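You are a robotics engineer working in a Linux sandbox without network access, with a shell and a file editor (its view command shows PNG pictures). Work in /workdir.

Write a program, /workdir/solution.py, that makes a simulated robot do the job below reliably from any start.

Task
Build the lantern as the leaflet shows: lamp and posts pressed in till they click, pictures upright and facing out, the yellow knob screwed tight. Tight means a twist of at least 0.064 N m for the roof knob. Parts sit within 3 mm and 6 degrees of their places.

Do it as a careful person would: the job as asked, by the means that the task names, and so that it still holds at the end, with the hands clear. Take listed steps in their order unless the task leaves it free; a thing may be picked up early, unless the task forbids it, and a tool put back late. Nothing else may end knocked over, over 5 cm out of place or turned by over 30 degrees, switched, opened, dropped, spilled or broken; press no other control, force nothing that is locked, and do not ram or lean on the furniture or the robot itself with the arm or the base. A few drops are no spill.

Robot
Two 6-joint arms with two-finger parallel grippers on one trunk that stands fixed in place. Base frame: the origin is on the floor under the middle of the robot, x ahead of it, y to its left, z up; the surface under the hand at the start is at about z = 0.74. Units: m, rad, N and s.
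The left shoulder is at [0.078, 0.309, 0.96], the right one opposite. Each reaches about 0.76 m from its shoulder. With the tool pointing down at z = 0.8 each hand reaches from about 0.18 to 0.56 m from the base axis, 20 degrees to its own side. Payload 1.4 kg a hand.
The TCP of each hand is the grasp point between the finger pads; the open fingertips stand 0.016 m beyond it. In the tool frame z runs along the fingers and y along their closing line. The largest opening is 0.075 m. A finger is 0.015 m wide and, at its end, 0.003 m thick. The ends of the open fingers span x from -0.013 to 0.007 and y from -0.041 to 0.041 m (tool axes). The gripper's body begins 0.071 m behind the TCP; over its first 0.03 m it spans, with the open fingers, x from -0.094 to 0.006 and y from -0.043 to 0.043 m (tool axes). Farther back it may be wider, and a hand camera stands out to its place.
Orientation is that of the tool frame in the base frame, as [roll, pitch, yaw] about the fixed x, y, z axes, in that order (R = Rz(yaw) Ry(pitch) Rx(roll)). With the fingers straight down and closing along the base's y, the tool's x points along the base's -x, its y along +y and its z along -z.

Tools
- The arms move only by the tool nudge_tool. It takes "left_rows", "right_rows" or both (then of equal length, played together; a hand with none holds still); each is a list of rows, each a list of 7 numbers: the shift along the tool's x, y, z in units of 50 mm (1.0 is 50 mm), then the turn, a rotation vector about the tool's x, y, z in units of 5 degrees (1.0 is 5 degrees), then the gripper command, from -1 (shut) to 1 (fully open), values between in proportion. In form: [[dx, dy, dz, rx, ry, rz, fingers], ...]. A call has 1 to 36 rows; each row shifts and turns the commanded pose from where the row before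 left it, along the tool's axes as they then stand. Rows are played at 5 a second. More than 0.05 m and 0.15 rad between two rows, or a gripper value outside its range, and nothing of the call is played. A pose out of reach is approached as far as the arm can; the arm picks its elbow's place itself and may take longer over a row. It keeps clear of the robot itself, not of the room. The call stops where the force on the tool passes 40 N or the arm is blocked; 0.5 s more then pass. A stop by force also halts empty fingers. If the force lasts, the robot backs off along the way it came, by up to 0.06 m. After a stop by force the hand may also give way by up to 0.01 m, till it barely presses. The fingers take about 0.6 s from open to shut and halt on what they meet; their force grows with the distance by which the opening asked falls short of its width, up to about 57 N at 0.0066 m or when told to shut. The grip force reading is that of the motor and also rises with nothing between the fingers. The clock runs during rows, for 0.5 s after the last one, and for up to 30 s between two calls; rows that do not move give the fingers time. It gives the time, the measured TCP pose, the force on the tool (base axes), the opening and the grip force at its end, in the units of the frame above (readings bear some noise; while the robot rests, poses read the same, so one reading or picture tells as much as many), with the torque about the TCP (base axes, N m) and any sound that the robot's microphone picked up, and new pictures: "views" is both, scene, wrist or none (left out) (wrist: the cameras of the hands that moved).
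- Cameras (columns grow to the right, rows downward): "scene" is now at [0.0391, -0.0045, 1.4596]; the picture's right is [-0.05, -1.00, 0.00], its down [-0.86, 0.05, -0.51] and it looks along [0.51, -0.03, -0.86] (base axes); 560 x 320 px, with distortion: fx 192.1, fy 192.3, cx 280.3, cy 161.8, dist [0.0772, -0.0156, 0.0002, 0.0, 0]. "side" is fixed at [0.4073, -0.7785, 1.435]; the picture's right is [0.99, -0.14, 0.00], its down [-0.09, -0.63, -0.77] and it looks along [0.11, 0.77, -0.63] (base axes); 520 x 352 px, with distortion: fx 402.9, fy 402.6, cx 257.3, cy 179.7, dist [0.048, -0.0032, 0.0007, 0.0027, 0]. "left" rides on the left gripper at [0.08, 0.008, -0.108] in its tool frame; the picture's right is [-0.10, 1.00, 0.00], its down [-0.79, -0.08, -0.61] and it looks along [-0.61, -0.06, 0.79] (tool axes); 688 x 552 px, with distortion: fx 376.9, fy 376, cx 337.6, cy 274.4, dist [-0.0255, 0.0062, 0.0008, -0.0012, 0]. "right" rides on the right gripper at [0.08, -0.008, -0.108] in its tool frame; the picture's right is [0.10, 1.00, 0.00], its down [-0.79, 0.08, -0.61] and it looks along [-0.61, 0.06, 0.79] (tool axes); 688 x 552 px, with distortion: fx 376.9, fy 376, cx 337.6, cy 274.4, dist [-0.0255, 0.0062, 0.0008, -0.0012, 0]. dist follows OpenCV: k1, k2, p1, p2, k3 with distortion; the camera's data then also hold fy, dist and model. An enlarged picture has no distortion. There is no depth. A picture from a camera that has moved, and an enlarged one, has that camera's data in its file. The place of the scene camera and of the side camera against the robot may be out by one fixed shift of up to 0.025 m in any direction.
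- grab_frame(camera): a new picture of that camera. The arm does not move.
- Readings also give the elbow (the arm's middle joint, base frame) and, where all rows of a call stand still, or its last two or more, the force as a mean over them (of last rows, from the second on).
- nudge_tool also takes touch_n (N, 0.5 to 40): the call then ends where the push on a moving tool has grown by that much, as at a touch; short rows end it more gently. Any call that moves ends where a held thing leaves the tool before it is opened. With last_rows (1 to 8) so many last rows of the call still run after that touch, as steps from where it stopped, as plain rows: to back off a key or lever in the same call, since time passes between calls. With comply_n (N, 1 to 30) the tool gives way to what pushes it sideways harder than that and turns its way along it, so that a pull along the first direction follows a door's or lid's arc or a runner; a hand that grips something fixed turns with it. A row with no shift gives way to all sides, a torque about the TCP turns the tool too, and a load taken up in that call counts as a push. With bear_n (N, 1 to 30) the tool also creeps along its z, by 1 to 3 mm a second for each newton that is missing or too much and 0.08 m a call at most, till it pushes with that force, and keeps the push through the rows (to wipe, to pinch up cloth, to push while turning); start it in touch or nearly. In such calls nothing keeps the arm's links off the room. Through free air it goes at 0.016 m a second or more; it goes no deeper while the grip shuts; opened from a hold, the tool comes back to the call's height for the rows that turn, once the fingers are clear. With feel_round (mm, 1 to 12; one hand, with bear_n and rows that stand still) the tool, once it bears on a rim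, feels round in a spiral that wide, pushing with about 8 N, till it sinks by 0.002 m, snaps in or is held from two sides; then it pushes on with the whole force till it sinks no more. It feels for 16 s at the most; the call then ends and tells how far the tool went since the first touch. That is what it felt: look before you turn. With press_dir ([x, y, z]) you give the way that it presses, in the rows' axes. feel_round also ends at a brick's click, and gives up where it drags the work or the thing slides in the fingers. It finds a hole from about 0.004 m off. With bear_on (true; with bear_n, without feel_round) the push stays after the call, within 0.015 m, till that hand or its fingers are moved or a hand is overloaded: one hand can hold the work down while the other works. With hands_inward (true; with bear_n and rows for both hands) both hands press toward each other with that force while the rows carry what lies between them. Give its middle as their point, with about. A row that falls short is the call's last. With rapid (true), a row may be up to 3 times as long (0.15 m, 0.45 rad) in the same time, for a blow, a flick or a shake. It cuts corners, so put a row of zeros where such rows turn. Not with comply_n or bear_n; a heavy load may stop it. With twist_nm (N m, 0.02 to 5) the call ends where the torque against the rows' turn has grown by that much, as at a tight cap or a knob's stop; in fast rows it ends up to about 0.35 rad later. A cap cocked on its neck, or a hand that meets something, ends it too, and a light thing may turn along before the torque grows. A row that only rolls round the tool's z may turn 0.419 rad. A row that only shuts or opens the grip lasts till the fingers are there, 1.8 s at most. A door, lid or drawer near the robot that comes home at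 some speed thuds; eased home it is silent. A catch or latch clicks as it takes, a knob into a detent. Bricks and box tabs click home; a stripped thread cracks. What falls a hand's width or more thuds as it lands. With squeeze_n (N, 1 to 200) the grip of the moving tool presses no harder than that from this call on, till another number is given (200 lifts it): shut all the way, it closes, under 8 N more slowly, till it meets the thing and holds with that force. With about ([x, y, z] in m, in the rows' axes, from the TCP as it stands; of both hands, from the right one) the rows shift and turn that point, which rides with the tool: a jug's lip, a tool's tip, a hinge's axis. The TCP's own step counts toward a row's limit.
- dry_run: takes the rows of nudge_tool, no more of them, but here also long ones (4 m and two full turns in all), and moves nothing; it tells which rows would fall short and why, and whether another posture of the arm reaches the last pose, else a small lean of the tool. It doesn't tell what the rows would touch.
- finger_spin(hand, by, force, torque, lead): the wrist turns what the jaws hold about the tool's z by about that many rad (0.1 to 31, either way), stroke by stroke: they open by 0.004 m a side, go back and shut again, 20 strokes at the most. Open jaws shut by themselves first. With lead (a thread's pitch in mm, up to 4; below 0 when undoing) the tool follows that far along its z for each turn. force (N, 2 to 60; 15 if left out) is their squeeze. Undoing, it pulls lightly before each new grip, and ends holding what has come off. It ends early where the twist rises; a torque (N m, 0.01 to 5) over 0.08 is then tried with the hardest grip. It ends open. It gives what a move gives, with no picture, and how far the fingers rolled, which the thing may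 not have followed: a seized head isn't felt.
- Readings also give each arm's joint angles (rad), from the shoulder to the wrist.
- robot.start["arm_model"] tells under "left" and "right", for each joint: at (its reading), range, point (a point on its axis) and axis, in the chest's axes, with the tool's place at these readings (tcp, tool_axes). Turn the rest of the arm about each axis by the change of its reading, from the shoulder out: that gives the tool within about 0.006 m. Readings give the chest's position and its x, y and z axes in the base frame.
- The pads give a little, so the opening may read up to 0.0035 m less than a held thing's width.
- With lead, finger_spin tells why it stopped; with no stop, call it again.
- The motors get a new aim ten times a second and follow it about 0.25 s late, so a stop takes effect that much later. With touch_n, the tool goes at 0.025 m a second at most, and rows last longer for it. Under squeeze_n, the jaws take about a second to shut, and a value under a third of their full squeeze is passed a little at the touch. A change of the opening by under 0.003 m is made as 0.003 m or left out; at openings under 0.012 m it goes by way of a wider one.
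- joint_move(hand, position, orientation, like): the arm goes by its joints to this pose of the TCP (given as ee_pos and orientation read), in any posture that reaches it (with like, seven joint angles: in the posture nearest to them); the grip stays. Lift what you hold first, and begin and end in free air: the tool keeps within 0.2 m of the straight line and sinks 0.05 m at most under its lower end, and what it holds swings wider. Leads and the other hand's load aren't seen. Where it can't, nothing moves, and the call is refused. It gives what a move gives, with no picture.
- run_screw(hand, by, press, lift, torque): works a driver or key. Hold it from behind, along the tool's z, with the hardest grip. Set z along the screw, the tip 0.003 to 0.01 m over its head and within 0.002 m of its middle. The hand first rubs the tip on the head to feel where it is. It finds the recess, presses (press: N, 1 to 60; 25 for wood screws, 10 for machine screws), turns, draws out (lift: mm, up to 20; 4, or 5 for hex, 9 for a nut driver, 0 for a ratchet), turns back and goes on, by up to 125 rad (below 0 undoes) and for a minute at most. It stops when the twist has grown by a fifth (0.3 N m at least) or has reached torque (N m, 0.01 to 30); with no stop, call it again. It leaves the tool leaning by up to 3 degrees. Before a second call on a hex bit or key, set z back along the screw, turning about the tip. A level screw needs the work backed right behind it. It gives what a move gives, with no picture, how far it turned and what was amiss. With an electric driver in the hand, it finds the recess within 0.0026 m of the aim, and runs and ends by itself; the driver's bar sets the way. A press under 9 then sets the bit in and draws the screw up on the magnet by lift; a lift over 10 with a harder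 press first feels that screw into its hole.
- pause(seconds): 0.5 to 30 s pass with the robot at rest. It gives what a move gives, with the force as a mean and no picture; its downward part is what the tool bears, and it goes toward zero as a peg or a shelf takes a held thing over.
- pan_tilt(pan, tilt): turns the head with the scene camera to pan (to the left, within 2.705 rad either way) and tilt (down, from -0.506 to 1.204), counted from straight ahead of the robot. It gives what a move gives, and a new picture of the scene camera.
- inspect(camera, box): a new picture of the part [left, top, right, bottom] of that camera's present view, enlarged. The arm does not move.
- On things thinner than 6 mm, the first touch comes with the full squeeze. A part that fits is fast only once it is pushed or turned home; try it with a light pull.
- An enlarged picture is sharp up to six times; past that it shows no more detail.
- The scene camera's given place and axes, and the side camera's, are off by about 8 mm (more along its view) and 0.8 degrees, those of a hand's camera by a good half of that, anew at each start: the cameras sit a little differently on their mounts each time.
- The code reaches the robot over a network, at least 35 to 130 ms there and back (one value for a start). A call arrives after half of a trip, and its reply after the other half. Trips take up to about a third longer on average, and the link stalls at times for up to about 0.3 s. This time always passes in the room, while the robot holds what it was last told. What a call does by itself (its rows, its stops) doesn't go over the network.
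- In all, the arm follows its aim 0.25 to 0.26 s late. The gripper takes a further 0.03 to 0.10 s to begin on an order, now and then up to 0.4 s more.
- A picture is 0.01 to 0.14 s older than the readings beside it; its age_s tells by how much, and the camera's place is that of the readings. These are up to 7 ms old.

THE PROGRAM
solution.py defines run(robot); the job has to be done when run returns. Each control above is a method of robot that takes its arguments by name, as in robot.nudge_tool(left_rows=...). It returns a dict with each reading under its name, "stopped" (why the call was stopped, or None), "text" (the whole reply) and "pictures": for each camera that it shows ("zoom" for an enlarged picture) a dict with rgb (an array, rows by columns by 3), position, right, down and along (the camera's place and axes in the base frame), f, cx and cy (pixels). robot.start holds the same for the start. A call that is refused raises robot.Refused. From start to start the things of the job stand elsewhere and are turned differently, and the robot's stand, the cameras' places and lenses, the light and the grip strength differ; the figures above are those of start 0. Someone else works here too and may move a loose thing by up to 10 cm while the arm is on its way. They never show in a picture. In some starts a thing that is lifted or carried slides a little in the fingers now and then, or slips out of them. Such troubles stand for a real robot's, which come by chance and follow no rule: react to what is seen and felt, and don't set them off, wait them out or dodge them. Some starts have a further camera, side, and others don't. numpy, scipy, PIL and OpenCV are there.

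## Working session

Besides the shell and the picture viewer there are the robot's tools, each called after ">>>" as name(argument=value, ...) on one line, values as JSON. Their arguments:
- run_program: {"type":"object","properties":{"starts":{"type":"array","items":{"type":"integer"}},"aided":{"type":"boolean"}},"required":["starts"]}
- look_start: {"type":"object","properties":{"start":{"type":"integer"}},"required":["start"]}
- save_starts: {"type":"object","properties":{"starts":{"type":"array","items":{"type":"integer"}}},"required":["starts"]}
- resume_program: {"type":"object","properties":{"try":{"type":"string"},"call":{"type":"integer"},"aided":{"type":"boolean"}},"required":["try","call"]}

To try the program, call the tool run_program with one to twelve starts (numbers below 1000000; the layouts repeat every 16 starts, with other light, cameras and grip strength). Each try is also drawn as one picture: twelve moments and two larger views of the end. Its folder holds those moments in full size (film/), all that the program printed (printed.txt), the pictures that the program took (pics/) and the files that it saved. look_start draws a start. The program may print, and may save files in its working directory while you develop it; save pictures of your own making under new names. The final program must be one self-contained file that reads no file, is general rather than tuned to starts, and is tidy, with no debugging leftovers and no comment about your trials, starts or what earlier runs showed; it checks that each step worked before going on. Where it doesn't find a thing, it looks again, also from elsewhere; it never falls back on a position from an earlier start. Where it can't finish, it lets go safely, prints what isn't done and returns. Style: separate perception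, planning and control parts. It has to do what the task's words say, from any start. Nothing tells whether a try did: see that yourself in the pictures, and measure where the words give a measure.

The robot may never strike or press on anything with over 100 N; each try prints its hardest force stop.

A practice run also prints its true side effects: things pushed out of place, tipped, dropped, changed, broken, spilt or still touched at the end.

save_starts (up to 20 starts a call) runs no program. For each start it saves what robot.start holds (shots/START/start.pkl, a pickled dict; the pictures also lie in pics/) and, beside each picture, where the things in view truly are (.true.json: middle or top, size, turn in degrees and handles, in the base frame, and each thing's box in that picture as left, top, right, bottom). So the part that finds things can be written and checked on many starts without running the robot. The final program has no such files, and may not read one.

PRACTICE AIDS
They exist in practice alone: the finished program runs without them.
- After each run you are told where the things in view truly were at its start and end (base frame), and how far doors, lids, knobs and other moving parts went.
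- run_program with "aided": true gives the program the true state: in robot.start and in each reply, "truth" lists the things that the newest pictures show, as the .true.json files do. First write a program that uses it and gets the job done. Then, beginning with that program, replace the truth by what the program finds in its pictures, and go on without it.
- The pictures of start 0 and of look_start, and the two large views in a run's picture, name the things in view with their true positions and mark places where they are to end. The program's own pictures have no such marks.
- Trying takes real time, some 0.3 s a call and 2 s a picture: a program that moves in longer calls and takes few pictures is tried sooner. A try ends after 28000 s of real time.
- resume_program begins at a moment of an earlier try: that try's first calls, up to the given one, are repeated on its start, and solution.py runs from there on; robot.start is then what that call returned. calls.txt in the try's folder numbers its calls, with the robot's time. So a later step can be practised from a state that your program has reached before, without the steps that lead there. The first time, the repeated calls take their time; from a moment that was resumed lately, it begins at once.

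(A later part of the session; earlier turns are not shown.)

```bash
cd /workdir && cat src/h_arm.py && cat src/e_world.py
```

```text
# ---------------------------------------------------------------- control

STIFFNESS = np.array([80, 80, 80, 9, 9, 9.0])
RUN_UP = np.array([10, 10, 10, 10, 0, 0]) * 1e-3
HINGES = np.array([0, 1, 1, 1, 0, 0])
GRAIN = np.repeat([1e-4, 1e-3], 3)
WIDEST = 75


class Friction:
    """How far each joint's aim has to lead the joint: a bias, and a band that turns with its way."""

    SCATTER = np.array([1, 2, 2.5, 3, 3, 3]) * 1e-3

    def __init__(self):
        self.values = np.c_[np.zeros(6), np.array([4, 12, 6, 7, 9, 7]) * 1e-3]
        self.P = np.tile(np.diag([0.01, 0.004]) ** 2, (6, 1, 1))

    def lead(self, way):
        return self.values[:, 0] + way * self.values[:, 1]

    def learn(self, way, lead, travel):
        h = np.c_[np.ones(6), way]
        Ph = np.einsum('jab,jb->ja', self.P, h) * (way != 0)[:, None]
        gain = Ph / ((Ph * h).sum(1) + self.SCATTER ** 2)[:, None]
        self.values += gain * (lead - self.lead(way))[:, None]
        self.P -= gain[:, :, None] * Ph[:, None, :]
        self.P += np.diag([0.001 + 0.003 * min(travel / 0.3, 1), 0.0003]) ** 2 * (way != 0)[:, None, None]


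class Arm:
    """Moves one hand to true poses, leading its soft joints by what they lag."""

    def __init__(self, robot, world, hand):
        self.robot, self.world, self.hand = robot, world, hand
        self.side, self.chain = hand.side, hand.chain
        self.friction = Friction()
        self.way = np.zeros(6)
        self.grip, self.shut_width = 1.0, 0.0
        self.aim = self.part = None

    def sense(self, reply):
        """Takes in the readings; joint angles and tool pose together are finer than either."""
        q = np.delete(reply[self.side + '_joint angles'], 2)
        R = Rotation.from_euler('xyz', reply[self.side + '_orientation']).as_matrix()
        T = self.chain.forward(q)
        weight = np.repeat([4.0, 0.6], 3)
        miss = np.r_[reply[self.side + '_ee_pos'] - T[:3, 3], rotvec(R @ T[:3, :3].T)] * weight
        rows = self.chain.jacobian(q) * weight[:, None]
        q = q + np.linalg.solve(rows.T @ rows + np.eye(6), rows.T @ miss)
        self.hand.arrive(q, self.way.copy(), reply[self.side + '_width'])
        for sound in re.findall('snap|click|pop', str(reply.get('heard'))) if self.part else ():
            self.part.clicked = sound != 'pop'
            self.part.fitted &= self.part.clicked

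    def take_over(self, reply):
        """Commands the pose that the hand is in, so that later rows start from a known aim."""
        self.sense(reply)
        self.aim = self.chain.forward(self.hand.q + self.friction.lead(0))
        angles = Rotation.from_matrix(self.aim[:3, :3]).as_euler('xyz')
        with suppress(self.robot.Refused):
            self.sense(self.robot.joint_move(hand=self.side, position=self.aim[:3, 3].tolist(),
                                             orientation=angles.tolist()))

    def send(self, aims, **options):
        """Plays these commanded poses, in rows as fine as the robot takes them; returns the last reply."""
        steps = []
        for a, b in zip([self.aim] + aims, aims):
            n = int(max(norm(part) for part in (twist(inv(a) @ b) / spread(48, 8)).reshape(2, 3))) + 1
            steps += [blend(a, b, (k + 1) / n) for k in range(n)]
        for first in range(0, len(steps), 36):
            rows, aim = [], self.aim
            for step in steps[first:first + 36]:
                row = (twist(inv(aim) @ step) / GRAIN).round() * GRAIN
                rows.append((row / spread(50, 5)).tolist() + [self.grip])
                aim = aim @ untwist(row)
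            reply = self.robot.nudge_tool(**{self.side + '_rows': rows}, **options)
            self.aim = aim
            self.sense(reply)
            if reply['stopped'] or 'out of reach' in reply['text']:
                self.take_over(reply)
                raise Setback('the %s arm was stopped: %s' % (self.side, reply['stopped'] or 'out of reach'))

    def ease(self, aim):
        self.hand.bear(1)
        self.send([blend(self.aim, aim, s) for s in (0.3, 0.7, 0.93, 1)])

    def lag(self):
        aim = self.chain.inverse(self.aim)
        return self.friction.lead(self.way) if aim is None else aim - self.hand.q

    def weight(self):
        return sum(thing.kind.weight for thing in self.world.with_riders(self.hand))

    def burden(self, q, press=0.0):
        """The lead that bears the weight of what the hand carries, and presses down with a force."""
        return (self.weight() - press) * self.chain.jacobian(q)[2] / STIFFNESS

    def lead(self, q, moving, press=0.0):
        aim = q + self.friction.lead(self.way * moving) + self.burden(q, press)
        return self.chain.forward(np.clip(aim, self.chain.range[:, 0] + 0.01, self.chain.range[:, 1] - 0.01))

    def glide(self, postures, free=True, press=0.0, **options):
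        """Moves through these postures, one for each row; in free air it learns the lag."""
        last = self.hand.q
        travel = abs(np.array(postures) - last).max(0)
        aims = []
        for q in postures:
            self.way = np.clip(self.way + (q - last) / 0.002, -1, 1)
            aims.append(self.lead(q, travel > 0, press))
            last = q
        self.hand.bear(self.weight() / 6 if free else 1)
        self.send(aims + aims[-1:], **options)
        if free:
            if norm(self.chain.forward(last)[:3, 3] - self.chain.forward(self.hand.q)[:3, 3]) > 0.04:
                self.relax()
                raise Setback('the %s arm met something' % self.side)
            self.friction.learn(self.way * (travel > 0), self.lag() - self.burden(last), travel.max())

    def follow(self, *legs, pace=1.0, free=True):
        """Moves through each leg's postures, easing in and out."""
        postures = [self.hand.q]
        for leg in legs:
            path = np.vstack([np.linspace(a, b, 6) for a, b in zip(postures[-1:] + leg, leg)])
            tools = [self.chain.forward(q) for q in path]
            steps = np.array([twist(inv(a) @ b) / spread(30, 6) for a, b in zip(tools, tools[1:])])
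            run = np.r_[0, np.linalg.norm(steps.reshape(-1, 2, 3), axis=2).max(1).cumsum()] / pace
            postures += [np.array([np.interp(run[-1] * s * s * (3 - 2 * s), run, joint) for joint in path.T])
                         for s in np.linspace(0, 1, int(1.4 * run[-1]) + 4)[1:]]
        self.glide(postures[1:], free)

    def posture(self, T):
        q = self.hand.inverse(T)
        if q is None or self.chain.room(q) < -0.01:
            raise Setback('out of the %s arm\'s reach' % self.side)
        return q

    def straight(self, start, goal):
        n = int(distance_between(start, goal) / 0.008) + 1
        return [self.posture(blend(start, goal, (k + 1) / n)) for k in range(n)]

    def line(self, T, **how):
        self.follow(self.straight(self.hand.T, T), **how)

    def rise(self, height):
        """Goes straight up, as far as the arm allows."""
        space = Space(self.world, self.hand)
        while height > 5 * MM and space.room(self.hand.inverse(raised(self.hand.T, height))) < 0:
            height -= 3 * MM
        self.line(raised(self.hand.T, height), pace=0.4)

    def load(self):
        """Points on whatever the hand carries, in its frame."""
        back = inv(self.hand.T)
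        return np.vstack([np.zeros((0, 3))] + [apply(back @ thing.T, thing.kind.skin)
                                               for thing in self.world.with_riders(self.hand)])

    def travel(self, q, margin=15 * MM):
        space = Space(self.world, self.hand, self.world.with_riders(self.hand))
        self.follow(space.route(self.hand.q, q, self.hand.width / MM, self.load(), margin))

    def upward(self, T):
        """How the joints turn for each metre that the tool rises from T."""
        return (self.posture(T) - self.posture(raised(T, -MM))) / MM * HINGES

    def settle(self, T, tolerance, point=PAD, tries=6):
        """Comes down to T until this point of the tool stands true: always alike, so that friction repeats."""
        up = self.upward(T) * 10 * MM
        up = np.copysign(np.maximum(abs(up), RUN_UP), up + 0.0)
        weight = np.repeat([1.0, 0.02], 3)
        for attempt in range(tries):
            here = self.hand.T
            miss = np.r_[apply(T, point) - apply(here, point), rotvec(T @ inv(here))]
            askew = attempt < 3 and norm(miss[3:] * (1, 1, 1.4)) > 0.8 * DEG + 10 * tolerance
            if askew or norm(miss[:2]) > 5 * MM or abs(miss[2]) > 15 * MM:
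                goal = self.posture(T)
            elif norm(miss[:3] * (1, 1, 0.4)) > tolerance:
                rows = self.hand.jacobian(point) * weight[:, None] * (RUN_UP > 0)
                goal = self.hand.q + np.linalg.lstsq(rows, miss * weight, rcond=None)[0] * (RUN_UP > 0)
            else:
                return
            self.glide([(self.hand.q + goal + up) / 2] + [goal + up * s * s for s in np.linspace(1, 0, 11)])

    def sink(self, depth):
        """Goes on down slowly from where it settled."""
        aim, step = self.hand.q + self.lag(), self.upward(self.hand.T)
        self.hand.bear(1)
        self.send([self.chain.forward(aim - step * s) for s in np.linspace(0, depth, int(abs(depth) / MM) + 3)[1:]])

    def push(self, force, point):
        """Presses down at a point of the tool, whatever the joints' friction takes."""
        self.ease(self.lead(self.hand.q - force * self.hand.jacobian(point)[2] / STIFFNESS, HINGES))

    def wiggle(self, T, point):
        """Bears down while a point of the tool circles and rocks about its place at T."""
        pivot = pose(apply(T, point))
        sways = [spread(3, 4) * np.sin(a / 4) * (np.cos(a), np.sin(a), 0, 0, 0, np.sin(1.5 * a))
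                 for a in np.linspace(0, 4 * np.pi, 33)]
        self.glide([self.posture(pivot @ untwist(sway) @ inv(pivot) @ T) for sway in sways], free=False, press=5.0)

    def turn(self, tools):
        """Turns a screw cap through these tool poses, bearing on it; tells whether it began to resist."""
        try:
            self.glide([self.posture(T) for T in tools], free=False, press=3.0, twist_nm=0.15)
        except Setback as stop:
            if 'torque' not in str(stop):
                raise
            return True
        return False

    def wring(self, torque):
        """Bears down and twists clockwise about the fingers' middle; tells how much of the torque is resisted."""
        rate = np.linalg.solve(self.hand.jacobian(np.zeros(3)), np.r_[0, 0, 0, -EZ])
        self.way = np.sign(rate) * (abs(rate) > 0.02)
        self.ease(self.lead(self.hand.q + rate * torque / (STIFFNESS @ rate ** 2), 1, press=8.0))
        return rate @ (STIFFNESS * (self.lag() - self.friction.lead(self.way) - self.burden(self.hand.q, 8.0)))

    def relax(self):
        """Stops pressing on anything."""
        self.ease(self.chain.forward(self.hand.q + self.friction.lead(0)))

    def open(self, mm):
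        grip = 2 * min(mm, WIDEST) / WIDEST - 1
        if grip != self.grip:
            self.grip = grip
            self.send([self.aim] * 2)

    def close(self, *forces):
        """Shuts with each of these forces in turn; tells the opening in mm."""
        self.grip = -1.0
        for force in forces:
            self.send([self.aim] * 2, squeeze_n=force)
        self.shut_width = self.hand.width
        return self.hand.width / MM

    def holds(self):
        return self.grip == -1 and self.hand.width > 0.55 * self.shut_width

    def withdraw(self):
        """Parks without knowing the room: in and up first, then round to the side."""
        bearing = np.arctan2(*(self.hand.T[:3, 3] - self.chain.foot)[1::-1])
        self.follow([self.posture(parking(self.hand, bearing))], [self.posture(parking(self.hand))])

    def parked(self):
        return distance_between(self.hand.T, parking(self.hand)) < 0.04

    def park(self):
        if not self.parked():
            self.travel(self.posture(parking(self.hand)))


# ---------------------------------------------------------------- perception: where everything is

UNKNOWNS = 186
SPOTS = np.array([[(x / 100, y / 100, TABLE) for y in range(-75, 76)] for x in range(12, 81)])


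class Frame:
    """A pose, and how a small twist of it depends on the unknowns."""

    def __init__(self, T, J=None):
        self.T, self.J = T, np.zeros((6, UNKNOWNS)) if J is None else J

    def __matmul__(self, other):
        other = other if isinstance(other, Frame) else Frame(other)
        return Frame(self.T @ other.T, adjoint(inv(other.T)) @ self.J + other.J)

    def inverse(self):
        return Frame(inv(self.T), -adjoint(self.T) @ self.J)


class Belief:
    """One Kalman filter over the poses of all things and the errors of the arms and cameras."""

    def __init__(self):
        self.P = np.zeros((UNKNOWNS, UNKNOWNS))
        self.owners = []

    def enrol(self, owner, sigma):
        first = self.owners[-1].index.stop if self.owners else 0
        owner.index = slice(first, first + len(sigma))
        self.owners.append(owner)
        self.loosen(owner.index, np.diag(sigma))

    def loosen(self, index, root):
        self.P[index, index] += root @ root.T

    def rewrite(self, index, J):
        """Makes some unknowns a linear function of all."""
        self.P[index] = J @ self.P
        self.P[:, index] = self.P @ J.T

    def covariance(self, frame):
        return frame.J @ self.P @ frame.J.T

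    def surprise(self, H, residual, noise):
        return float(residual @ np.linalg.solve(H @ self.P @ H.T + noise, residual))

    def update(self, H, residual, noise):
        gain = np.linalg.solve(H @ self.P @ H.T + noise, H @ self.P).T
        keep = np.eye(UNKNOWNS) - gain @ H
        self.P = keep @ self.P @ keep.T + gain @ noise @ gain.T
        for owner in self.owners:
            owner.correct(gain[owner.index] @ residual)

    def pin(self, frame, target, sigma):
        """Takes in that a frame is known to stand at the target."""
        self.update(frame.J, twist(inv(frame.T) @ target), np.diag(sigma ** 2))


class Body:
    """Something rigid that stands in the room or rides on a parent."""

    def __init__(self, belief, local, sigma, parent=None, kind=None):
        self.belief, self.local, self.parent, self.kind = belief, local, parent, kind
        self.known = self.clicked = self.fitted = False
        belief.enrol(self, sigma)

    def correct(self, step):
        self.local = self.local @ untwist(step)

    @property
    def T(self):
        return self.local if self.parent is None else self.parent.T @ self.local

    @property
    def middle(self):
        return apply(self.T, self.kind.shape.middle)

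    def frame(self, seen_from=None):
        frame = Frame(self.local, np.eye(UNKNOWNS)[self.index])
        frame = frame if self.parent is None else self.parent.frame() @ frame
        return frame if seen_from is None else seen_from.frame().inverse() @ frame

    def put(self, frame, parent=None):
        self.local, self.parent = frame.T, parent
        self.belief.rewrite(self.index, frame.J)

    def attach(self, parent):
        self.put(self.frame(parent), parent)

    def loosen(self, sigma, axes):
        """Allows that it has moved by about sigma along and about the given axes."""
        self.belief.loosen(self.index, adjoint(inv(self.T) @ axes) * sigma)

    def rides_on(self, other):
        return self.parent is other or isinstance(self.parent, Body) and self.parent.rides_on(other)

    def rest(self):
        """Takes in that it lies on the table in the nearest of its ways."""
        T = self.T
        way = min(self.kind.rests, key=lambda way: abs(tilt_of(way) - tilt_of(T)))
        on_side = tilt_of(way) > 0.2
        heading = T[:3, 2] if on_side else T[:3, 0]
        level = turn(EZ * angle_about(EZ, way[:3, 2 if on_side else 0], heading))
        pivot = apply(inv(way), way[2, 3] * EZ)
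        grip = pose(pivot, rot(cross(EZ, T[:3, :3].T @ (level @ way)[:3, 2])).T @ T[:3, :3].T @ level[:3, :3])
        target = pose([*apply(T, pivot)[:2], TABLE + way[2, 3]], level)
        sigma = spread((500, 500, 0.5), (90, 2, 90)) if on_side else spread((500, 500, 0.2), (0.15, 0.15, 90))
        self.belief.pin(self.frame() @ grip, target, sigma)


class Hand:
    """Where a hand truly is, given its motors' angles: zero errors, sag, play, a wandering rest and bend by load."""

    OFFSET = np.array([20, 25, 25, 45, 35, 45]) * 1e-3
    SAG = np.array([0, 30, 40, 80, 80, 50]) * 1e-3
    PLAY = np.array([2.5, 1, 1, 3, 4, 4]) * 1e-3
    WANDER = np.array([1, 1, 1.5, 3, 3, 3]) * 1e-3
    FLEX = np.array([3, 8, 8, 10, 8, 5]) * 1e-3

    def __init__(self, belief, side, chain):
        self.belief, self.side, self.chain = belief, side, chain
        self.foot = Body(belief, pose(chain.foot), spread(6, 1.2))
        self.errors = np.zeros((5, 6))
        belief.enrol(self, np.r_[self.OFFSET, self.SAG, self.PLAY, self.WANDER, np.zeros(6)])
        self.q, self.way, self.width, self.strain = chain.at, np.zeros(6), 0.075, 0
        self.T = self.forward(self.q)

    def correct(self, step):
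        self.errors += step.reshape(5, 6)
        self.T = self.forward(self.q)

    def causes(self, q):
        T, points, axes = self.chain.links(q)
        levers = cross(axes.T, (apply(T, (-0.044, 0, -0.1)) - points).T)[2]
        return np.array([np.ones(6), levers, self.way, np.ones(6), np.ones(6)])

    def bend(self, q):
        return (self.causes(q) * self.errors).sum(0)

    def stance(self):
        return self.foot.T @ pose(-self.chain.foot)

    def forward(self, q):
        return self.stance() @ self.chain.forward(q + self.bend(q))

    def inverse(self, T):
        """Motor angles that truly put the tool at T, or None."""
        q = self.chain.inverse(inv(self.stance()) @ T)
        return None if q is None else q - self.bend(q - self.errors[0])

    def jacobian(self, point):
        """How a point of the tool truly moves, and how the tool turns, with each joint."""
        q = self.q + self.bend(self.q)
        return np.kron(np.eye(2), self.foot.T[:3, :3]) @ self.chain.jacobian(q, apply(self.chain.forward(q), point))

    def frame(self):
        causes = self.causes(self.q)
        q = self.q + self.bend(self.q)
        T = self.chain.forward(q)
        slopes = np.kron(np.eye(2), T[:3, :3].T) @ self.chain.jacobian(q)
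        J = np.zeros((6, UNKNOWNS))
        J[:, self.index] = np.tile(slopes, 5) * causes.ravel()
        return self.foot.frame() @ Frame(pose(-self.chain.foot) @ T, J)

    def fade(self, row, keep, sigma):
        """Keeps only a share of one row of errors; the rest is unknown anew."""
        index = slice(self.index.start + 6 * row, self.index.start + 6 * row + 6)
        self.errors[row] *= keep
        self.belief.rewrite(index, (np.eye(UNKNOWNS)[index].T * keep).T)
        self.belief.loosen(index, np.diag(sigma * np.sqrt(1 - keep ** 2)))

    def bear(self, strain):
        """Allows for the arm's bend: strain runs from 0 when it is free and empty to 1 when it presses."""
        if strain != self.strain or strain == 1:
            self.fade(4, 0.7 * (strain == self.strain), self.FLEX * strain)
        self.strain = strain

    def arrive(self, q, way, width):
        travel = abs(q - self.q).max()
        change = (travel / 0.4 + 0.01) * (travel > 0.0015) + 0.15 * abs(way - self.way) ** 2
        self.fade(3, np.exp(-change), self.WANDER)
        self.q, self.way, self.width = q, way, width
        self.T = self.forward(q)

    def limbs(self, q):
        """Poses of the tool and of the arm's three long links."""
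        T, points, axes = self.chain.links(q + self.errors[0] + self.errors[3])
        along = unit(np.diff(points[1:5], axis=0))
        links = [pose(p, np.array([cross(axes[1], z), axes[1], z]).T) for p, z in zip(points[1:4], along)]
        return self.forward(q), [self.stance() @ link for link in links]

    def pieces(self, q):
        T, links = self.limbs(q)
        return [(fingers(round(self.width / MM)), T), (PALM, T), (CAMERA_MOUNT, T)] + list(zip(LINKS, links))


class World:
    """The hands, the cameras and the things of the job."""

    def __init__(self, start):
        self.belief = Belief()
        chest = pose(start['chest position'], np.array(start['chest axes']).T)
        self.hands = {side: Hand(self.belief, side, Chain(start['arm_model'][side], chest))
                      for side in ('left', 'right')}
        self.cameras = {}
        self.elbow_room = np.zeros(SPOTS.shape[:2])
        self.things, self.mishaps = [], []
        self.leaflet, self.base, self.roof, self.post_rack, self.panel_rack, self.stand, self.lamp, self.knob = map(
            self.add, (LEAFLET, BASE, ROOF, POST_RACK, PANEL_RACK, STAND, LAMP, KNOB))
        self.loose = self.base, self.roof, self.lamp, self.knob
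        self.posts, self.panels = self.fill(self.post_rack, POST), self.fill(self.panel_rack, PANEL)

    def add(self, kind):
        self.things.append(Body(self.belief, np.eye(4), np.zeros(6), kind=kind))
        return self.things[-1]

    def fill(self, rack, kind):
        parts = [self.add(kind) for _ in rack.kind.slots]
        for part, slot in zip(parts, rack.kind.slots):
            part.put(Frame(slot), rack)
            part.loosen(spread((0.5, 0.5, 0.3), 1), part.T)
            part.known = True
        return parts

    def known(self):
        return [thing for thing in self.things if thing.known and getattr(thing.parent, 'known', True)]

    def held_by(self, hand):
        return next((thing for thing in self.things if thing.parent is hand), None)

    def with_riders(self, carrier):
        return [thing for thing in self.known() if thing is carrier or thing.rides_on(carrier)]

    def jostle(self, mm, degrees):
        """Allows that the base has slid on the table."""
        self.base.loosen(spread((mm, mm, 0), (0, 0, degrees)), self.base.T)

    def release(self, part):
        """Notes that a part is out of the hand; returns it, or the base if that hung from it."""
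        lowest = self.base if self.base.parent is part else part
        lowest.attach(None)
        if lowest is not part:
            part.attach(lowest)
        return lowest
```

```bash
cd /workdir && cat src/g_plan.py && cat exp/dev.py
```

```text
# ---------------------------------------------------------------- planning

class Setback(Exception):
    """A step went wrong in a way that may be put right by trying again."""


ROBOT_STAND = Shape([Solid(block((-150, 165), 860, (0, 900))), Solid(block((-100, 10), 100, (900, 1500)))]
                    + [Solid(block((-30, 135), y, (900, 1040))) for y in ((-375, -235), (235, 375))])
LINK_SKINS = [link.skin(45 * MM) for link in LINKS]
APPROACH = 45 * MM
HOVER = 14 * MM
SITE_RADIUS = 0.1
STROKE_STEP = 0.095
DOWN = np.diag([-1.0, 1.0, -1.0])


def is_upright(T):
    return T[2, 2] > 0.75


class Space:
    """The room round one hand, with the other as it stands now or as it will when parked."""

    def __init__(self, world, hand, without=(), parked=False):
        self.hand, self.mishaps = hand, world.mishaps
        other = next(other for other in world.hands.values() if other is not hand)
        placed = [(thing.kind.bulk, thing.T) for thing in world.known() if thing not in without]
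        placed += other.pieces(other.inverse(parking(other)) if parked else other.q)
        self.obstacles = [(shape, inv(T), apply(T, shape.middle)) for shape, T in placed + [(ROBOT_STAND, np.eye(4))]]
        self.costs = {}

    def gaps(self, points, horizon=0.06):
        """How far each point is from the table and from all things."""
        gap = np.minimum(points[:, 2] - TABLE, horizon)
        for shape, back, middle in self.obstacles:
            near = ((points - middle) ** 2).sum(1) < (shape.radius + horizon) ** 2
            if near.any():
                gap[near] = np.minimum(gap[near], shape.distance(apply(back, points[near])))
        return gap

    def slack(self, q, opening, load=np.zeros((0, 3)), margin=2 * MM):
        """The arm's clearance as a share of what it needs, which grows away from the fingertips."""
        T, links = self.hand.limbs(q)
        skin = hand_skin(round(opening))
        arm = np.vstack([apply(link, points) for link, points in zip(links[1:], LINK_SKINS[1:])])
        need = margin + np.r_[0.045 * np.linalg.norm(skin - FINGER_END.mean(0), axis=1), np.zeros(len(load)),
                              np.full(len(arm), 12 * MM)]
        return float((self.gaps(np.vstack([apply(T, skin), apply(T, load), arm])) / need).min())

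    def room(self, q):
        chain = self.hand.chain
        return -1.0 if q is None else min(chain.room(q), chain.room(q + self.hand.errors[0]) + 0.02)

    def cost(self, T, opening, rise):
        """How awkward it is to work at T and to come down to it from that high; infinite if it can't be done."""
        key = T.tobytes(), opening, rise
        if key not in self.costs:
            postures = [self.hand.inverse(T), self.hand.inverse(raised(T, rise))]
            room = min(map(self.room, postures))
            slack = min(self.slack(q, opening) for q in postures) if room > 0.04 else 0
            failures = sum(norm((T - old)[:3, 3]) < 0.12 and norm(rotvec(inv(old) @ T)) < 0.2 for old in self.mishaps)
            self.costs[key] = 0.1 / room + 1 / slack ** 3 + 0.3 * failures ** 2 if slack > 0.95 else np.inf
        return self.costs[key]

    def lifted(self, q, height, inward=0.0):
        """A posture like q with the hand at least that high and drawn in that far."""
        chain = self.hand.chain
        p = chain.forward(q)[:3, 3]
        target = np.r_[p[:2] - inward * unit((p - chain.foot)[:2]), max(height, p[2])]
        for _ in range(8):
            miss = np.clip(target - chain.forward(q)[:3, 3], -0.05, 0.05)
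            rows = chain.jacobian(q) * np.array([1, 1, 1, 0.1, 0.1, 0.1])[:, None]
            q = q + np.linalg.solve(rows.T @ rows + 1e-3 * np.eye(6), rows[:3].T @ miss)
            q = np.clip(q, chain.range[:, 0] + 0.12, chain.range[:, 1] - 0.12)
        return q

    def route(self, start, goal, opening, load, margin):
        """Postures to pass on the way from start to goal, with less than the margin only if it has to be."""
        ends = [(self.hand.forward(q), 0.8 * self.slack(q, opening, load, margin) - 0.1) for q in (start, goal)]

        def clear(a, b):
            steps = int(abs(b - a).max() / 0.04) + 2
            for s in np.random.default_rng(0).permutation(steps) + 1:
                q = a + (b - a) * s / steps
                T = self.hand.forward(q)
                need = min([1.0] + [min(slack, 1.3 * slack) + distance_between(T, end) / 0.05 for end, slack in ends])
                if self.slack(q, opening, load, margin) < need:
                    return False
            return True

        low = min(end[2, 3] for end, _ in ends)
        ways = [[]] + [[(start, low + rise, inward), (goal, low + rise, inward)]
                       for inward in (0, 0.08, 0.16) for rise in np.arange(0.03, 0.32, 0.04)]
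        ways += [[(start, low + rise, 0), (start, low + rise, 0.12), (goal, low + rise, 0.12), (goal, low + rise, 0)]
                 for rise in np.arange(0.05, 0.36, 0.05)]
        for way in ways:
            path = [start] + [self.lifted(*via) for via in way] + [goal]
            if all(clear(a, b) for a, b in zip(path, path[1:])):
                return path[1:]
        if margin < 4 * MM:
            raise Setback('no free way for the %s arm' % self.hand.side)
        return self.route(start, goal, opening, load, margin / 2)


def distance_between(A, B):
    step = twist(inv(A) @ B)
    return norm(step[:3]) + 0.1 * norm(step[3:])


@dataclass
class Grasp:
    """A tool pose that takes a part, the part's width there and how much wider the fingers open, in mm."""
    tool: np.ndarray
    width: float
    cost: float
    gape: float = 14


def tilted(closing, down, tilt):
    """Tool axes for a closing line; below zero tilt the camera's side is down."""
    z = rot(closing * tilt * DEG) @ down
    return np.array([cross(closing, z), closing, z]).T


def upright_grasps(kind, T):
    axis, sides = T[:3, 2], 12 if kind is LAMP else kind.sides
    for k, tilt in product(range(sides), (0,) if kind is KNOB else (-40, -30, -20, -10, 0, 10, 20)):
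        R = tilted(T[:3, :3] @ rot(EZ * k * 2 * np.pi / sides) @ EY, -axis, tilt)
        side = cross(axis, R[:, 1])
        aside = (8 + 0.4 * tilt) * MM * (kind is PANEL) - R @ PAD @ side * (kind is not KNOB)
        p = T[:3, 3] + axis * (kind.floor * MM - (FINGER_END @ R.T @ axis).min()) + side * aside
        yield Grasp(pose(p, R), kind.width, abs(tilt - kind.tilt) / 40)


def lying_grasps(kind, T, tilts=(-52, -47, -35, -20, 0, 15, 30, 35)):
    axis = T[:3, 2]
    across = unit(cross(EZ, axis))
    down = cross(across, axis)
    for sign, tilt in product((1, -1), tilts):
        R = tilted(sign * across, down, tilt)
        end = FINGER_END @ R.T
        p = T[:3, 3] + axis * (kind.floor * MM - (end @ axis).min()) + down * (kind.bite * MM - (end @ down).max())
        yield Grasp(pose(p, R), kind.width, abs(tilt) / 150)
        if kind.ends:
            low, high, past = kind.ends
            R = tilted(sign * axis, down, tilt)
            p = T[:3, 3] + (axis * (low + high) / 2 + R[:, 2] * past) * MM - R @ FINGER_END.mean(0)
            yield Grasp(pose(p, R), high - low, 0.8 + abs(tilt) / 150)


def cramped_grasps(kind, T):
    """Narrow and skewed grasps, good enough to get a loose part out of a tight spot."""
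    for grasp in upright_grasps(kind, T) if is_upright(T) else lying_grasps(kind, T, (-45, -30, -15, -7, 0, 7, 15, 30)):
        for bank, skew in product((-12, -6, 0, 6, 12), (-12, 0, 12)):
            yield Grasp(grasp.tool @ pose(PAD) @ turn(np.array([bank, 0, skew]) * DEG) @ pose(-PAD), grasp.width,
                        grasp.cost + (abs(bank) + abs(skew)) / 30, 8 + abs(skew) / 4)


def grasps(kind, T):
    return upright_grasps(kind, T) if is_upright(T) else lying_grasps(kind, T)


def leans(kind, grasp):
    """A grasp, and for a panel also with the lean that its slot allows, which lengthens the reach."""
    return [replace(grasp, tool=grasp.tool @ turn(EX * lean * DEG), cost=grasp.cost + abs(lean) / 4)
            for lean in ((0, -4, 4) if kind is PANEL else (0,))]


def footing(T):
    """A part's frame without the roll that it has when it lies."""
    if is_upright(T):
        return T
    across = unit(cross(EZ, T[:3, 2]))
    return pose(T[:3, 3], np.array([cross(across, T[:3, 2]), across, T[:3, 2]]).T)


def squared_up(kind, hold):
    """How a part sits in the tool once the pads have centred and aligned it."""
    closing, middle = hold[1, :3], np.zeros(3)
    if kind.ends and abs(closing[2]) > 0.7:
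        middle = EZ * np.mean(kind.ends[:2]) * MM
    normal = unit(closing * (1, 1, 0) if kind.ends and not middle.any() else closing.round())
    hold = pose(PAD) @ turn(cross(hold[:3, :3] @ normal, EY)) @ pose(-PAD) @ hold
    return pose(-EY * apply(hold, middle)[1]) @ hold


def setting(kind, goal, hold):
    """The tool pose that brings a held part to its goal; the knob may be let go leaning, as it rights itself."""
    tool = goal @ inv(hold)
    if kind is KNOB and is_upright(goal):
        tilt = angle_about(tool[:3, 1], -EZ, tool[:3, 2])
        lean = np.clip(np.clip(tilt, -47 * DEG, 30 * DEG) - tilt, -14 * DEG, 14 * DEG)
        pivot = pose(goal[:3, 3])
        tool = raised(pivot @ turn(tool[:3, 1] * lean) @ inv(pivot) @ tool, abs(lean) * kind.width / 2 * MM)
    return tool


@dataclass
class Move:
    """One hand takes a part by a grasp and brings it to a goal."""
    cost: float = np.inf
    hand: Hand = None
    grasp: Grasp = None
    goal: np.ndarray = None
    final: bool = True


def cheapest(moves):
    return min(moves, key=lambda move: move.cost, default=Move())


class Transfer:
    """Plans how to bring a part to one of its goals with a single grasp; each goal may have a cost of its own."""

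    def __init__(self, spaces, kind, goals, rise=0.0, costs=repeat(0.0)):
        self.spaces, self.kind, self.rise = spaces, kind, max(rise + HOVER, 30 * MM)
        self.goals = sorted(zip(costs, goals), key=lambda item: item[0])
        self.endings = {}

    def ending(self, space, hold, width):
        """The best goal for a part held that way."""
        best = Move()
        for cost, goal in self.goals:
            if cost < best.cost and (tool := setting(self.kind, goal, hold))[2, 2] < -0.45:
                best = cheapest([best, Move(cost + space.cost(tool, width + 10, self.rise), space.hand, None, goal)])
        return best

    def direct(self, T, options=grasps):
        best = Move()
        for space, plain in product(self.spaces, options(self.kind, T)):
            hold = inv(plain.tool) @ T
            key = space, (hold.round(3) + 0.0).tobytes()
            for grasp in leans(self.kind, plain):
                if key in self.endings and self.endings[key].cost + grasp.cost >= best.cost:
                    continue
                cost = grasp.cost + space.cost(grasp.tool, grasp.width + grasp.gape, APPROACH)
                if cost < best.cost:
                    if key not in self.endings:
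                        self.endings[key] = self.ending(space, hold, grasp.width)
                    end = self.endings[key]
                    best = cheapest([best, replace(end, cost=end.cost + cost, grasp=grasp)])
        return best


class Planner:
    """Chooses grasps, resting places, viewpoints and the building site."""

    def __init__(self, world):
        self.world = world
        self.site = None

    def free_spots(self, load, radius, count=10):
        """Well spread, roomy spots on the table that one of the arms reaches with ease."""
        roomy = self.world.elbow_room > max(0.06, radius - 0.01)
        grid, gap = SPOTS[roomy], np.minimum(0.7 * self.world.elbow_room[roomy] + 0.8 * radius, radius + 0.08)
        for thing in self.world.known():
            if thing not in load:
                gap = np.minimum(gap, flat_distance(grid, thing))
        if self.world.lamp not in load:
            gap = np.minimum(gap, np.linalg.norm(grid[:, :2] - self.site[:2, 3], axis=1) - SITE_RADIUS)
        reach = np.min([abs(np.linalg.norm((grid - hand.chain.foot)[:, :2], axis=1) - 0.35)
                        for hand in self.world.hands.values()], axis=0)
        merit = np.where(gap > radius + 15 * MM, gap - 0.4 * reach - 0.15 * grid[:, 1] ** 2, -np.inf)
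        spots = []
        while len(spots) < count and np.isfinite(merit).any():
            spots.append(grid[merit.argmax()])
            merit[np.linalg.norm(grid - spots[-1], axis=1) < 0.075] = -np.inf
        return spots

    def resting_places(self, thing, way, turns=12):
        """Poses on the free table for a part that rests in the given way."""
        radius = np.linalg.norm(apply(way, thing.kind.bulk.corners)[:, :2], axis=1).max()
        return [pose(spot) @ turn(EZ * k * 2 * np.pi / turns) @ way
                for spot in self.free_spots([thing], radius) for k in range(turns)]

    def spaces(self, *things):
        without = [rider for thing in things for rider in self.world.with_riders(thing)]
        return [Space(self.world, hand, without, True) for hand in self.world.hands.values()]

    def stages(self, thing):
        """Where a loose part may be set down to be taken anew; the lamp may also be rolled, to turn its peg."""
        rolls = (0, -36, 36) if thing.kind is LAMP and not is_upright(thing.T) else (0,)
        return [T @ turn(EZ * roll * DEG) for T in self.resting_places(thing, way_of(thing)) for roll in rolls]

    def next_move(self, thing, goals, rise=0.0):
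        """The first move of the best way to one of the goals, with up to two rests on the table."""
        spaces, kind = self.spaces(thing), thing.kind
        onward = Transfer(spaces, kind, goals, rise)
        best = onward.direct(thing.T)
        for bearable in (3, 5):
            if best.cost > bearable and thing.parent is None:
                stages = self.stages(thing)
                onward = Transfer(spaces, kind, stages, costs=[onward.direct(T).cost + 0.5 for T in stages])
                best = cheapest([best, replace(onward.direct(thing.T), final=False)])
        if not np.isfinite(best.cost) and thing.parent is None:
            best = replace(onward.direct(thing.T, cramped_grasps), final=False)
        if not np.isfinite(best.cost):
            raise Setback('no way to bring the %s to its place' % kind.name)
        return best

    def onward(self, thing, goals, rise, width):
        """The best move on for a part as it now sits in the fingers."""
        spaces = [space for space in self.spaces(thing) if space.hand is thing.parent]
        return Transfer(spaces, thing.kind, goals, rise).ending(spaces[0], thing.local, width)

    def stroke(self, hand, knob):
        """The headings through which a hand at the knob can turn it clockwise without letting go."""
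        space, yaws = Space(self.world, hand), [yaw_of(hand.T)]
        for step in (STROKE_STEP, -STROKE_STEP):
            while len(yaws) < 50 and space.room(hand.inverse(on_knob(knob, yaws[-1] + step))) > 0.05:
< truncated lines 313-345 >
...es, seats)]
            return sum(min(transfer.direct(part.T).cost, 9) for part, transfer in zip(parts, transfers))

        self.site = min(self.likely_sites(), key=lambda site: site[0] + effort(site[1]))[1]

    def viewpoints(self, hand, point, margin, ranges=(0.24, 0.32, 0.42)):
        """Free postures from which the hand's camera sees a point above its fingertips."""
        space, mount = Space(self.world, hand, parked=True), self.world.cameras[hand.side].local
        bearing = np.arctan2(*(point - hand.chain.foot)[1::-1])
        postures = []
        for yaw, tilt, bank in product((-80, -40, 0, 40, 80), (5, 25, 45, 60), (-20, 0, 20)):
            R = rot(EZ * bearing) @ rot(-EY * tilt * DEG) @ rot(EX * bank * DEG) @ rot(EZ * yaw * DEG) @ DOWN
            for far in ranges:
                q = hand.inverse(pose(point - R @ apply(mount, far * unit([0, -0.36, 1])), R))
                if space.room(q) > 0.15 and space.slack(q, 75, margin=margin) > 1:
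                    postures.append(q)
                    break
        return postures

    def peg_view(self, hand, part):
        """The posture from which the hand's camera best sees the underside of a part, if there is any."""
        mount = self.world.cameras[hand.side].local

        def cost(q):
            back = inv(hand.forward(q) @ mount)
            facing = -unit(inv(back @ part.T)[:3, 3])[2]
            corners = apply(back @ part.T, part.kind.bulk.corners)
            hidden = np.any([other.kind.bulk.hides(back @ other.T, corners, 2 * MM)
                             for other in self.world.known() if other is not part], axis=0)
            return 0.05 * norm(q - hand.q) - min(facing, 0.6) + hidden.mean()

        return min(self.viewpoints(hand, part.T[:3, 3], 25 * MM, (0.2, 0.26, 0.32)), key=cost, default=None)


def shortfall(distance, wanted):
    return (np.maximum(wanted - distance, 0) / 0.015) ** 2


def way_of(thing):
    """The way in which a thing rests now; if it lies on its side, with its axis level."""
    if is_upright(thing.T):
        return pose([*-thing.middle[:2], -TABLE]) @ thing.T
    return thing.kind.rests[0] @ inv(footing(thing.T)) @ thing.T


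def on_knob(knob, yaw):
    """The tool pose that turns an upright knob about its axis."""
    return pose(apply(knob.T, EZ * (KNOB.floor * MM + FINGER_END[0, 2])), rot(EZ * (yaw + np.pi)) @ DOWN)


def flat_distance(points, thing):
    """Distance of points from a thing's outline on the table."""
    edges = ConvexHull(apply(thing.T, thing.kind.bulk.corners)[:, :2]).equations
    return (points[..., :2] @ edges[:, :2].T + edges[:, 2]).max(-1)


def parking(hand, bearing=None):
    """The tool pose in which a hand waits: drawn in, high and swung to its own side."""
    bearing = np.sign(hand.chain.foot[1]) * 45 * DEG if bearing is None else bearing
    return pose([*hand.chain.foot[:2], 0], rot(EZ * bearing)) @ pose([0.25, 0, 1.02], rot(-EY * 15 * DEG) @ DOWN)


class Fitting:
    """A part and its seat on another: of the given seats, the one nearest to a pose."""

    def __init__(self, part, target, seats, near):
        self.part, self.target = part, target
        self.seat = min(seats, key=lambda seat: distance_between(target.T @ seat, near))
        self.entry = part.kind.depth * MM

    def tool(self, height):
        """The tool pose that holds the part this high over its seat."""
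        return raised(self.target.T @ self.seat, height) @ inv(self.part.local)

    def foot(self):
        """The held part's lowest point, in the tool's frame."""
        return apply(self.part.local, self.part.kind.feet.mean(0))

    def miss(self):
        return inv(self.target.T @ self.seat) @ self.part.T

    def height(self):
        return self.miss()[2, 3]

    def aside(self):
        """How far the part's foot is from being over its seat, at its worst corner."""
        feet = self.part.kind.feet
        return abs(apply(self.miss(), feet) - feet)[:, :2].max()

    def entered(self):
        return self.part.known and self.height() < self.entry - self.part.kind.started * MM and self.aside() < 3 * MM

    def seated(self, tolerance):
        return self.entered() and self.height() < tolerance and tilt_of(self.miss()) < 3 * DEG

    def assume(self, height, sigma):
        """Takes it that the part stands about this high in its seat."""
        self.part.put(Frame(raised(self.seat, max(height, 0))), self.target)
        self.part.loosen(sigma, self.part.T)


POST_SEATS = [quarter @ at(CORNER, CORNER, 0) @ spin for quarter in QUARTERS for spin in POST.spins]
# A panel's picture faces along its y, so outward in these seats.
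PANEL_SEATS = [quarter @ at(0, CORNER, 0) for quarter in QUARTERS]
ROOF_SEATS = [spin @ at(0, 0, POST_HEIGHT - SKIRT) for spin in ROOF.spins]
KNOB_SEATS = [spin @ at(0, 0, BOSS) for spin in KNOB.spins]
SEATS = {LAMP: LAMP.spins, POST: POST_SEATS, PANEL: PANEL_SEATS, ROOF: ROOF_SEATS, KNOB: KNOB_SEATS}


def berths(world, part):
    """The things that can take a part, each with its vacant seats: the lantern first, then the part's rack."""
    kind = part.kind
    holders = [(world.roof if kind is KNOB else world.base, SEATS[kind])] if kind in SEATS else []
    if rack := {POST: world.post_rack, PANEL: world.panel_rack}.get(kind):
        holders.append((rack, [slot @ spin for slot in rack.kind.slots for spin in kind.spins]))
    others = [other for other in world.known() if other.kind is kind and other is not part]
    return [(holder, [seat for seat in seats
                      if all(norm((other.T - holder.T @ seat)[:3, 3]) > 20 * MM for other in others)])
            for holder, seats in holders]


# ================================================================ DEV
import pickle, time, traceback, os
np.set_printoptions(precision=1, suppress=True, linewidth=220)
DEV = dict(n=0, calls=0, truth={}, t0=time.time(), t=0)
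def say(*a):
    with open('log.txt', 'a') as f: print('[%d]' % DEV['calls'], *a, file=f)
def _draw(view, m, T):
    im = view.rgb.copy()
    if len(m.local):
        e, _ = m.errors(T)
        for p, w, ee in zip(view.project(apply(T, m.local)), m.weight, e):
            c = (0, 255, 0) if w > 0 and abs(ee) < 1.2 else (255, 0, 255) if w > 0 else (0, 80, 255)
            if abs(p).max() < 5000: cv2.circle(im, tuple((p * 16).round().astype(int).tolist()), 14, c, -1, cv2.LINE_AA, 4)
    return im
def _save(tag, view, fit, extra):
    DEV['n'] += 1
    name = 'v%03d_%s_%s' % (DEV['n'], view.camera, tag.replace(' ', ''))
    cv2.imwrite(name + '.jpg', _draw(view, fit.match, fit.pose)[:, :, ::-1], [1, 85])
    DEV.setdefault('fits', {})[DEV['n']] = dict(tag=tag, camera=view.camera, f=view.f, centre=view.centre, pose=view.pose, shot=view.shot, result=fit.pose, **extra)
    return name[:4]
def _names(covers):
    names = {id(v.shape): k + '.shape' for k, v in globals().items() if isinstance(v, Kind)}
    names.update({id(PALM): 'PALM', id(CAMERA_MOUNT): 'CAMERA_MOUNT'}); names.update({id(l): 'LINKS[%d]' % i for i, l in enumerate(LINKS)})
    return [(names.get(id(s)) or 'fingers(%d)' % round(2 * (s.corners[:, 1].max() / MM - FINGER_SECTIONS[-1][3])), T, g) for s, T, g in covers]
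def hook(cls, name):
    def deco(f):
        old = getattr(cls, name)
        setattr(cls, name, lambda *a, **k: f(old, *a, **k))
    return deco
@hook(View, '__init__')
def _(old, self, camera, picture):
    old(self, camera, picture); self.shot = DEV['shot'] = DEV.get('shot', 0) + 1
    if KEEP: DEV.setdefault('shots', {})[self.shot] = cv2.imencode('.jpg', self.rgb, [1, 97, cv2.IMWRITE_JPEG_SAMPLING_FACTOR, cv2.IMWRITE_JPEG_SAMPLING_FACTOR_444])[1].tobytes()
@hook(Eyes, 'fit')
def _(old, self, view, shape, guess, covariance, covers):
    f = old(self, view, shape, guess, covariance, covers); DEV['fit'] = (f, dict(guess=guess, cov=covariance, covers=_names(covers))); return f
@hook(Belief, 'surprise')
def _(old, *a):
    s = old(*a); DEV.setdefault('su', []).append(round(s)); return s
@hook(Eyes, 'measure')
def _(old, self, view, thing, *a, **k):
    DEV['fit'] = None; DEV['su'] = []; C = self.world.cameras[view.camera].T
    ok = old(self, view, thing, *a, **k)
    if DEV['fit']:
        f, ex = DEV['fit']; d = twist(inv(ex['guess']) @ f.pose); R = (C @ f.pose)[:3, :3]
        say('   ', _save(thing.kind.name, view, f, ex), view.camera, thing.kind.name, 'ok' if ok else 'NOT SEEN', '%.2f/%d' % (f.share, f.count), DEV['su'], R @ d[:3] / MM, R @ d[3:] / DEG)
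    return ok
@hook(Eyes, 'mount_wrist')
def _(old, self, side):
    DEV['su'] = []; ok = old(self, side); f, ex = DEV['fit']
    say('   ', _save('fingers', f.match.view, f, ex), 'mount', side, ok, '%.2f' % f.share, DEV['su']); return ok
@hook(Eyes, 'best_rest')
def _(old, self, view, kind, spot, covers):
    f = old(self, view, kind, spot, covers); T = self.world.cameras[view.camera].T
    say('   ', _save('find' + kind.name, view, f, dict(spot=spot, cam=T, covers=_names(covers))), 'find', view.camera, kind.name, '%.2f/%d' % (f.share, f.count), apply(T @ f.pose, kind.shape.middle) / MM, 'yaw %.0f tilt %.0f' % (yaw_of(T @ f.pose) / DEG, tilt_of(T @ f.pose) / DEG))
    return f
@hook(Arm, 'glide')
def _(old, self, postures, *a, **k):
    try: return old(self, postures, *a, **k)
    finally:
        point = DEV.get('point', PAD); T = self.hand.forward(postures[-1]); DEV.setdefault('tries', []).append((apply(self.hand.T, point) - apply(T, point)) / MM)
        if VERBOSE: say('      glide', len(postures), DEV['tries'][-1], 'dq', ((self.hand.q - postures[-1]) * 1e3).round().astype(int), 'lag', (self.lag() * 1e3).round().astype(int))
@hook(Arm, 'push')
def _(old, self, force, point, *a, **k):
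    T = self.hand.T; r = old(self, force, point, *a, **k)
    say('      push', force, (apply(self.hand.T, point) - apply(T, point)) / MM)
    return r
VERBOSE = False
@hook(Arm, 'settle')
def _(old, self, T, tolerance, point=PAD, *a, **k):
    DEV['point'] = point; DEV['tries'] = []; r = old(self, T, tolerance, point, *a, **k); DEV['point'] = PAD
    if DEV['tries']: say('    settle', np.linalg.norm(np.array(DEV['tries'])[:, :2], axis=1), (apply(self.hand.T, point) - apply(T, point)) / MM, rotvec(self.hand.T @ inv(T)) / DEG)
    return r
@hook(Planner, 'next_move')
def _(old, self, thing, *a, **k):
    t = time.time(); m = old(self, thing, *a, **k); g = m.grasp.tool
    say('  PLAN %s from %s %s w%.0f c=%.1f tilt %.0f yaw %.0f -> %s %s %.1fs' % (thing.kind.name, thing.middle / MM, m.hand.side, m.grasp.width, m.cost, angle_about(g[:3, 1], -EZ, g[:3, 2]) / DEG, np.arctan2(-g[0, 1], g[1, 1]) / DEG, m.goal[:3, 3] / MM, '' if m.final else 'STAGE', time.time() - t))
    return m
@hook(Setback, '__init__')
def _(old, self, *a): old(self, *a); say('  SETBACK', a[0][:80])
@hook(Builder, 'watch')
def _(old, self, arm, fitting):
    old(self, arm, fitting); say('  watch', twist(fitting.miss()) / spread(1, 1), 'aside %.1f' % (fitting.aside() / MM))
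@hook(Builder, 'check_hold')
def _(old, self, arm, part, *o):
    L = part.local; r = old(self, arm, part, *o); d = twist(part.local @ inv(L)) / spread(1, 1)
    if abs(d).max() > 1.5 or not o: say('  hold', 'w %.1f' % (arm.hand.width / MM), d, r)
    return r
@hook(Builder, 'leave')
def _(old, self, fitting):
    try: old(self, fitting)
    finally: say('  left', fitting.part.known, fitting.part.clicked, twist(fitting.miss()) / spread(1, 1))
@hook(Arm, 'close')
def _(old, self, *a):
    r = old(self, *a); k = self.world.knob; say('  closed %.1f' % r, k.local[:3, 3] / MM if k.parent is self.world.roof else ''); return r
@hook(Arm, 'wring')
def _(old, self, *a):
    q = self.hand.q[5]; r = old(self, *a); say('  wring %.2f moved %.0f mrad' % (r, 1e3 * (self.hand.q[5] - q))); return r
@hook(Planner, 'stroke')
def _(old, self, *a):
    r = old(self, *a); say('  stroke', len(r)); return r
@hook(Builder, 'search')
def _(old, self, thing):
    say('  SEARCH', thing.kind.name); return old(self, thing)
class Spy:
    def __init__(self, robot): DEV['robot'] = robot
    def __reduce__(self): return (str, ('robot',))
    def __getattr__(self, name):
        robot = DEV['robot']; f = getattr(robot, name)
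        if name in ('start', 'Refused'): return f
        def call(**k):
            DEV['calls'] += 1
            try: r = f(**k)
            except robot.Refused as e: say('REFUSED', name, e); raise
            DEV['t'] = r.get('t', DEV['t']); DEV['last'] = r
            if name not in ('inspect', 'grab_frame', 'pan_tilt'):
                odd = [l for l in r['text'].split('\n') if l.split(':')[0] not in robot.start and 'allow' not in l and 'mean' not in l and 'queeze' not in l and 'stops so far' not in l]
                if odd or r['stopped']: say('    >>', name, [l[:150] for l in odd])
            return r
        return call
def truth(b, *names):
    r = DEV['robot'].grab_frame(camera='scene'); DEV['calls'] += 1
    for t in r.get('truth', {}).get('things', []) if isinstance(r.get('truth'), dict) else r.get('truth', []):
        if not names or any(n in t['name'] for n in names):
            near = min(b.world.known(), key=lambda th: norm(th.middle - t['centre']) + (th.kind.name != t['name'].split()[-1]))
            say('    TRUTH', t['name'], np.array(t['centre']) / MM, t.get('yaw'), t.get('tilt'), 'mine off', (near.middle - t['centre']) / MM, '%.1f' % (yaw_of(near.T) / DEG))
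class _P(pickle.Pickler):
    def persistent_id(self, o):
        if isinstance(o, Spy): return 'Spy'
        if isinstance(o, Kind): return next(k for k, v in globals().items() if v is o)
        if isinstance(o, type) and globals().get(o.__name__) is o and o.__module__ == Spy.__module__: return o.__name__
class _U(pickle.Unpickler):
    def persistent_load(self, k): return Spy(DEV['robot']) if k == 'Spy' else globals()[k]
def checkpoint(b, index):
    for v in b.eyes.lenses.values(): v.blurs = {}; v.rgb = v.rgb[:2, :2]
    _P(open('state_%d.pkl' % DEV['calls'], 'wb')).dump((b, index, DEV['calls']))
def run(robot):
    first = 0
    if RESUME:
        DEV['robot'] = robot; b, first, DEV['calls'] = _U(open(RESUME, 'rb')).load()
    else: b = Builder(Spy(robot))
    try:
        for i, (name, step) in [(i, s) for i, s in enumerate(b.steps(), 1) if first <= i < LAST]:
            say('STEP', i, name, 'real %.0fs' % (time.time() - DEV['t0']))
            if i > 1: checkpoint(b, i)
            if hasattr(b, 'attempt'):
                if not b.attempt(step): say('GAVE UP', name); print('GAVE UP', name); break
            else: step()
        else: say("ALL DONE"); checkpoint(b, LAST)
        if 'extra' in globals(): extra(b)
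        elif LAST == 99: b.attempt(b.stand_clear)
        if 'truth' in robot.start and b.world.known(): truth(b)
    except Exception: traceback.print_exc(file=__import__('sys').stdout)
    print('END real %.0fs cpu %.0fs' % (time.time() - DEV['t0'], time.process_time()))
    pickle.dump(DEV.get('fits'), open('fits.pkl', 'wb'))
    for k, v in DEV.get('shots', {}).items(): open('s%03d.bin' % k, 'wb').write(v)
```

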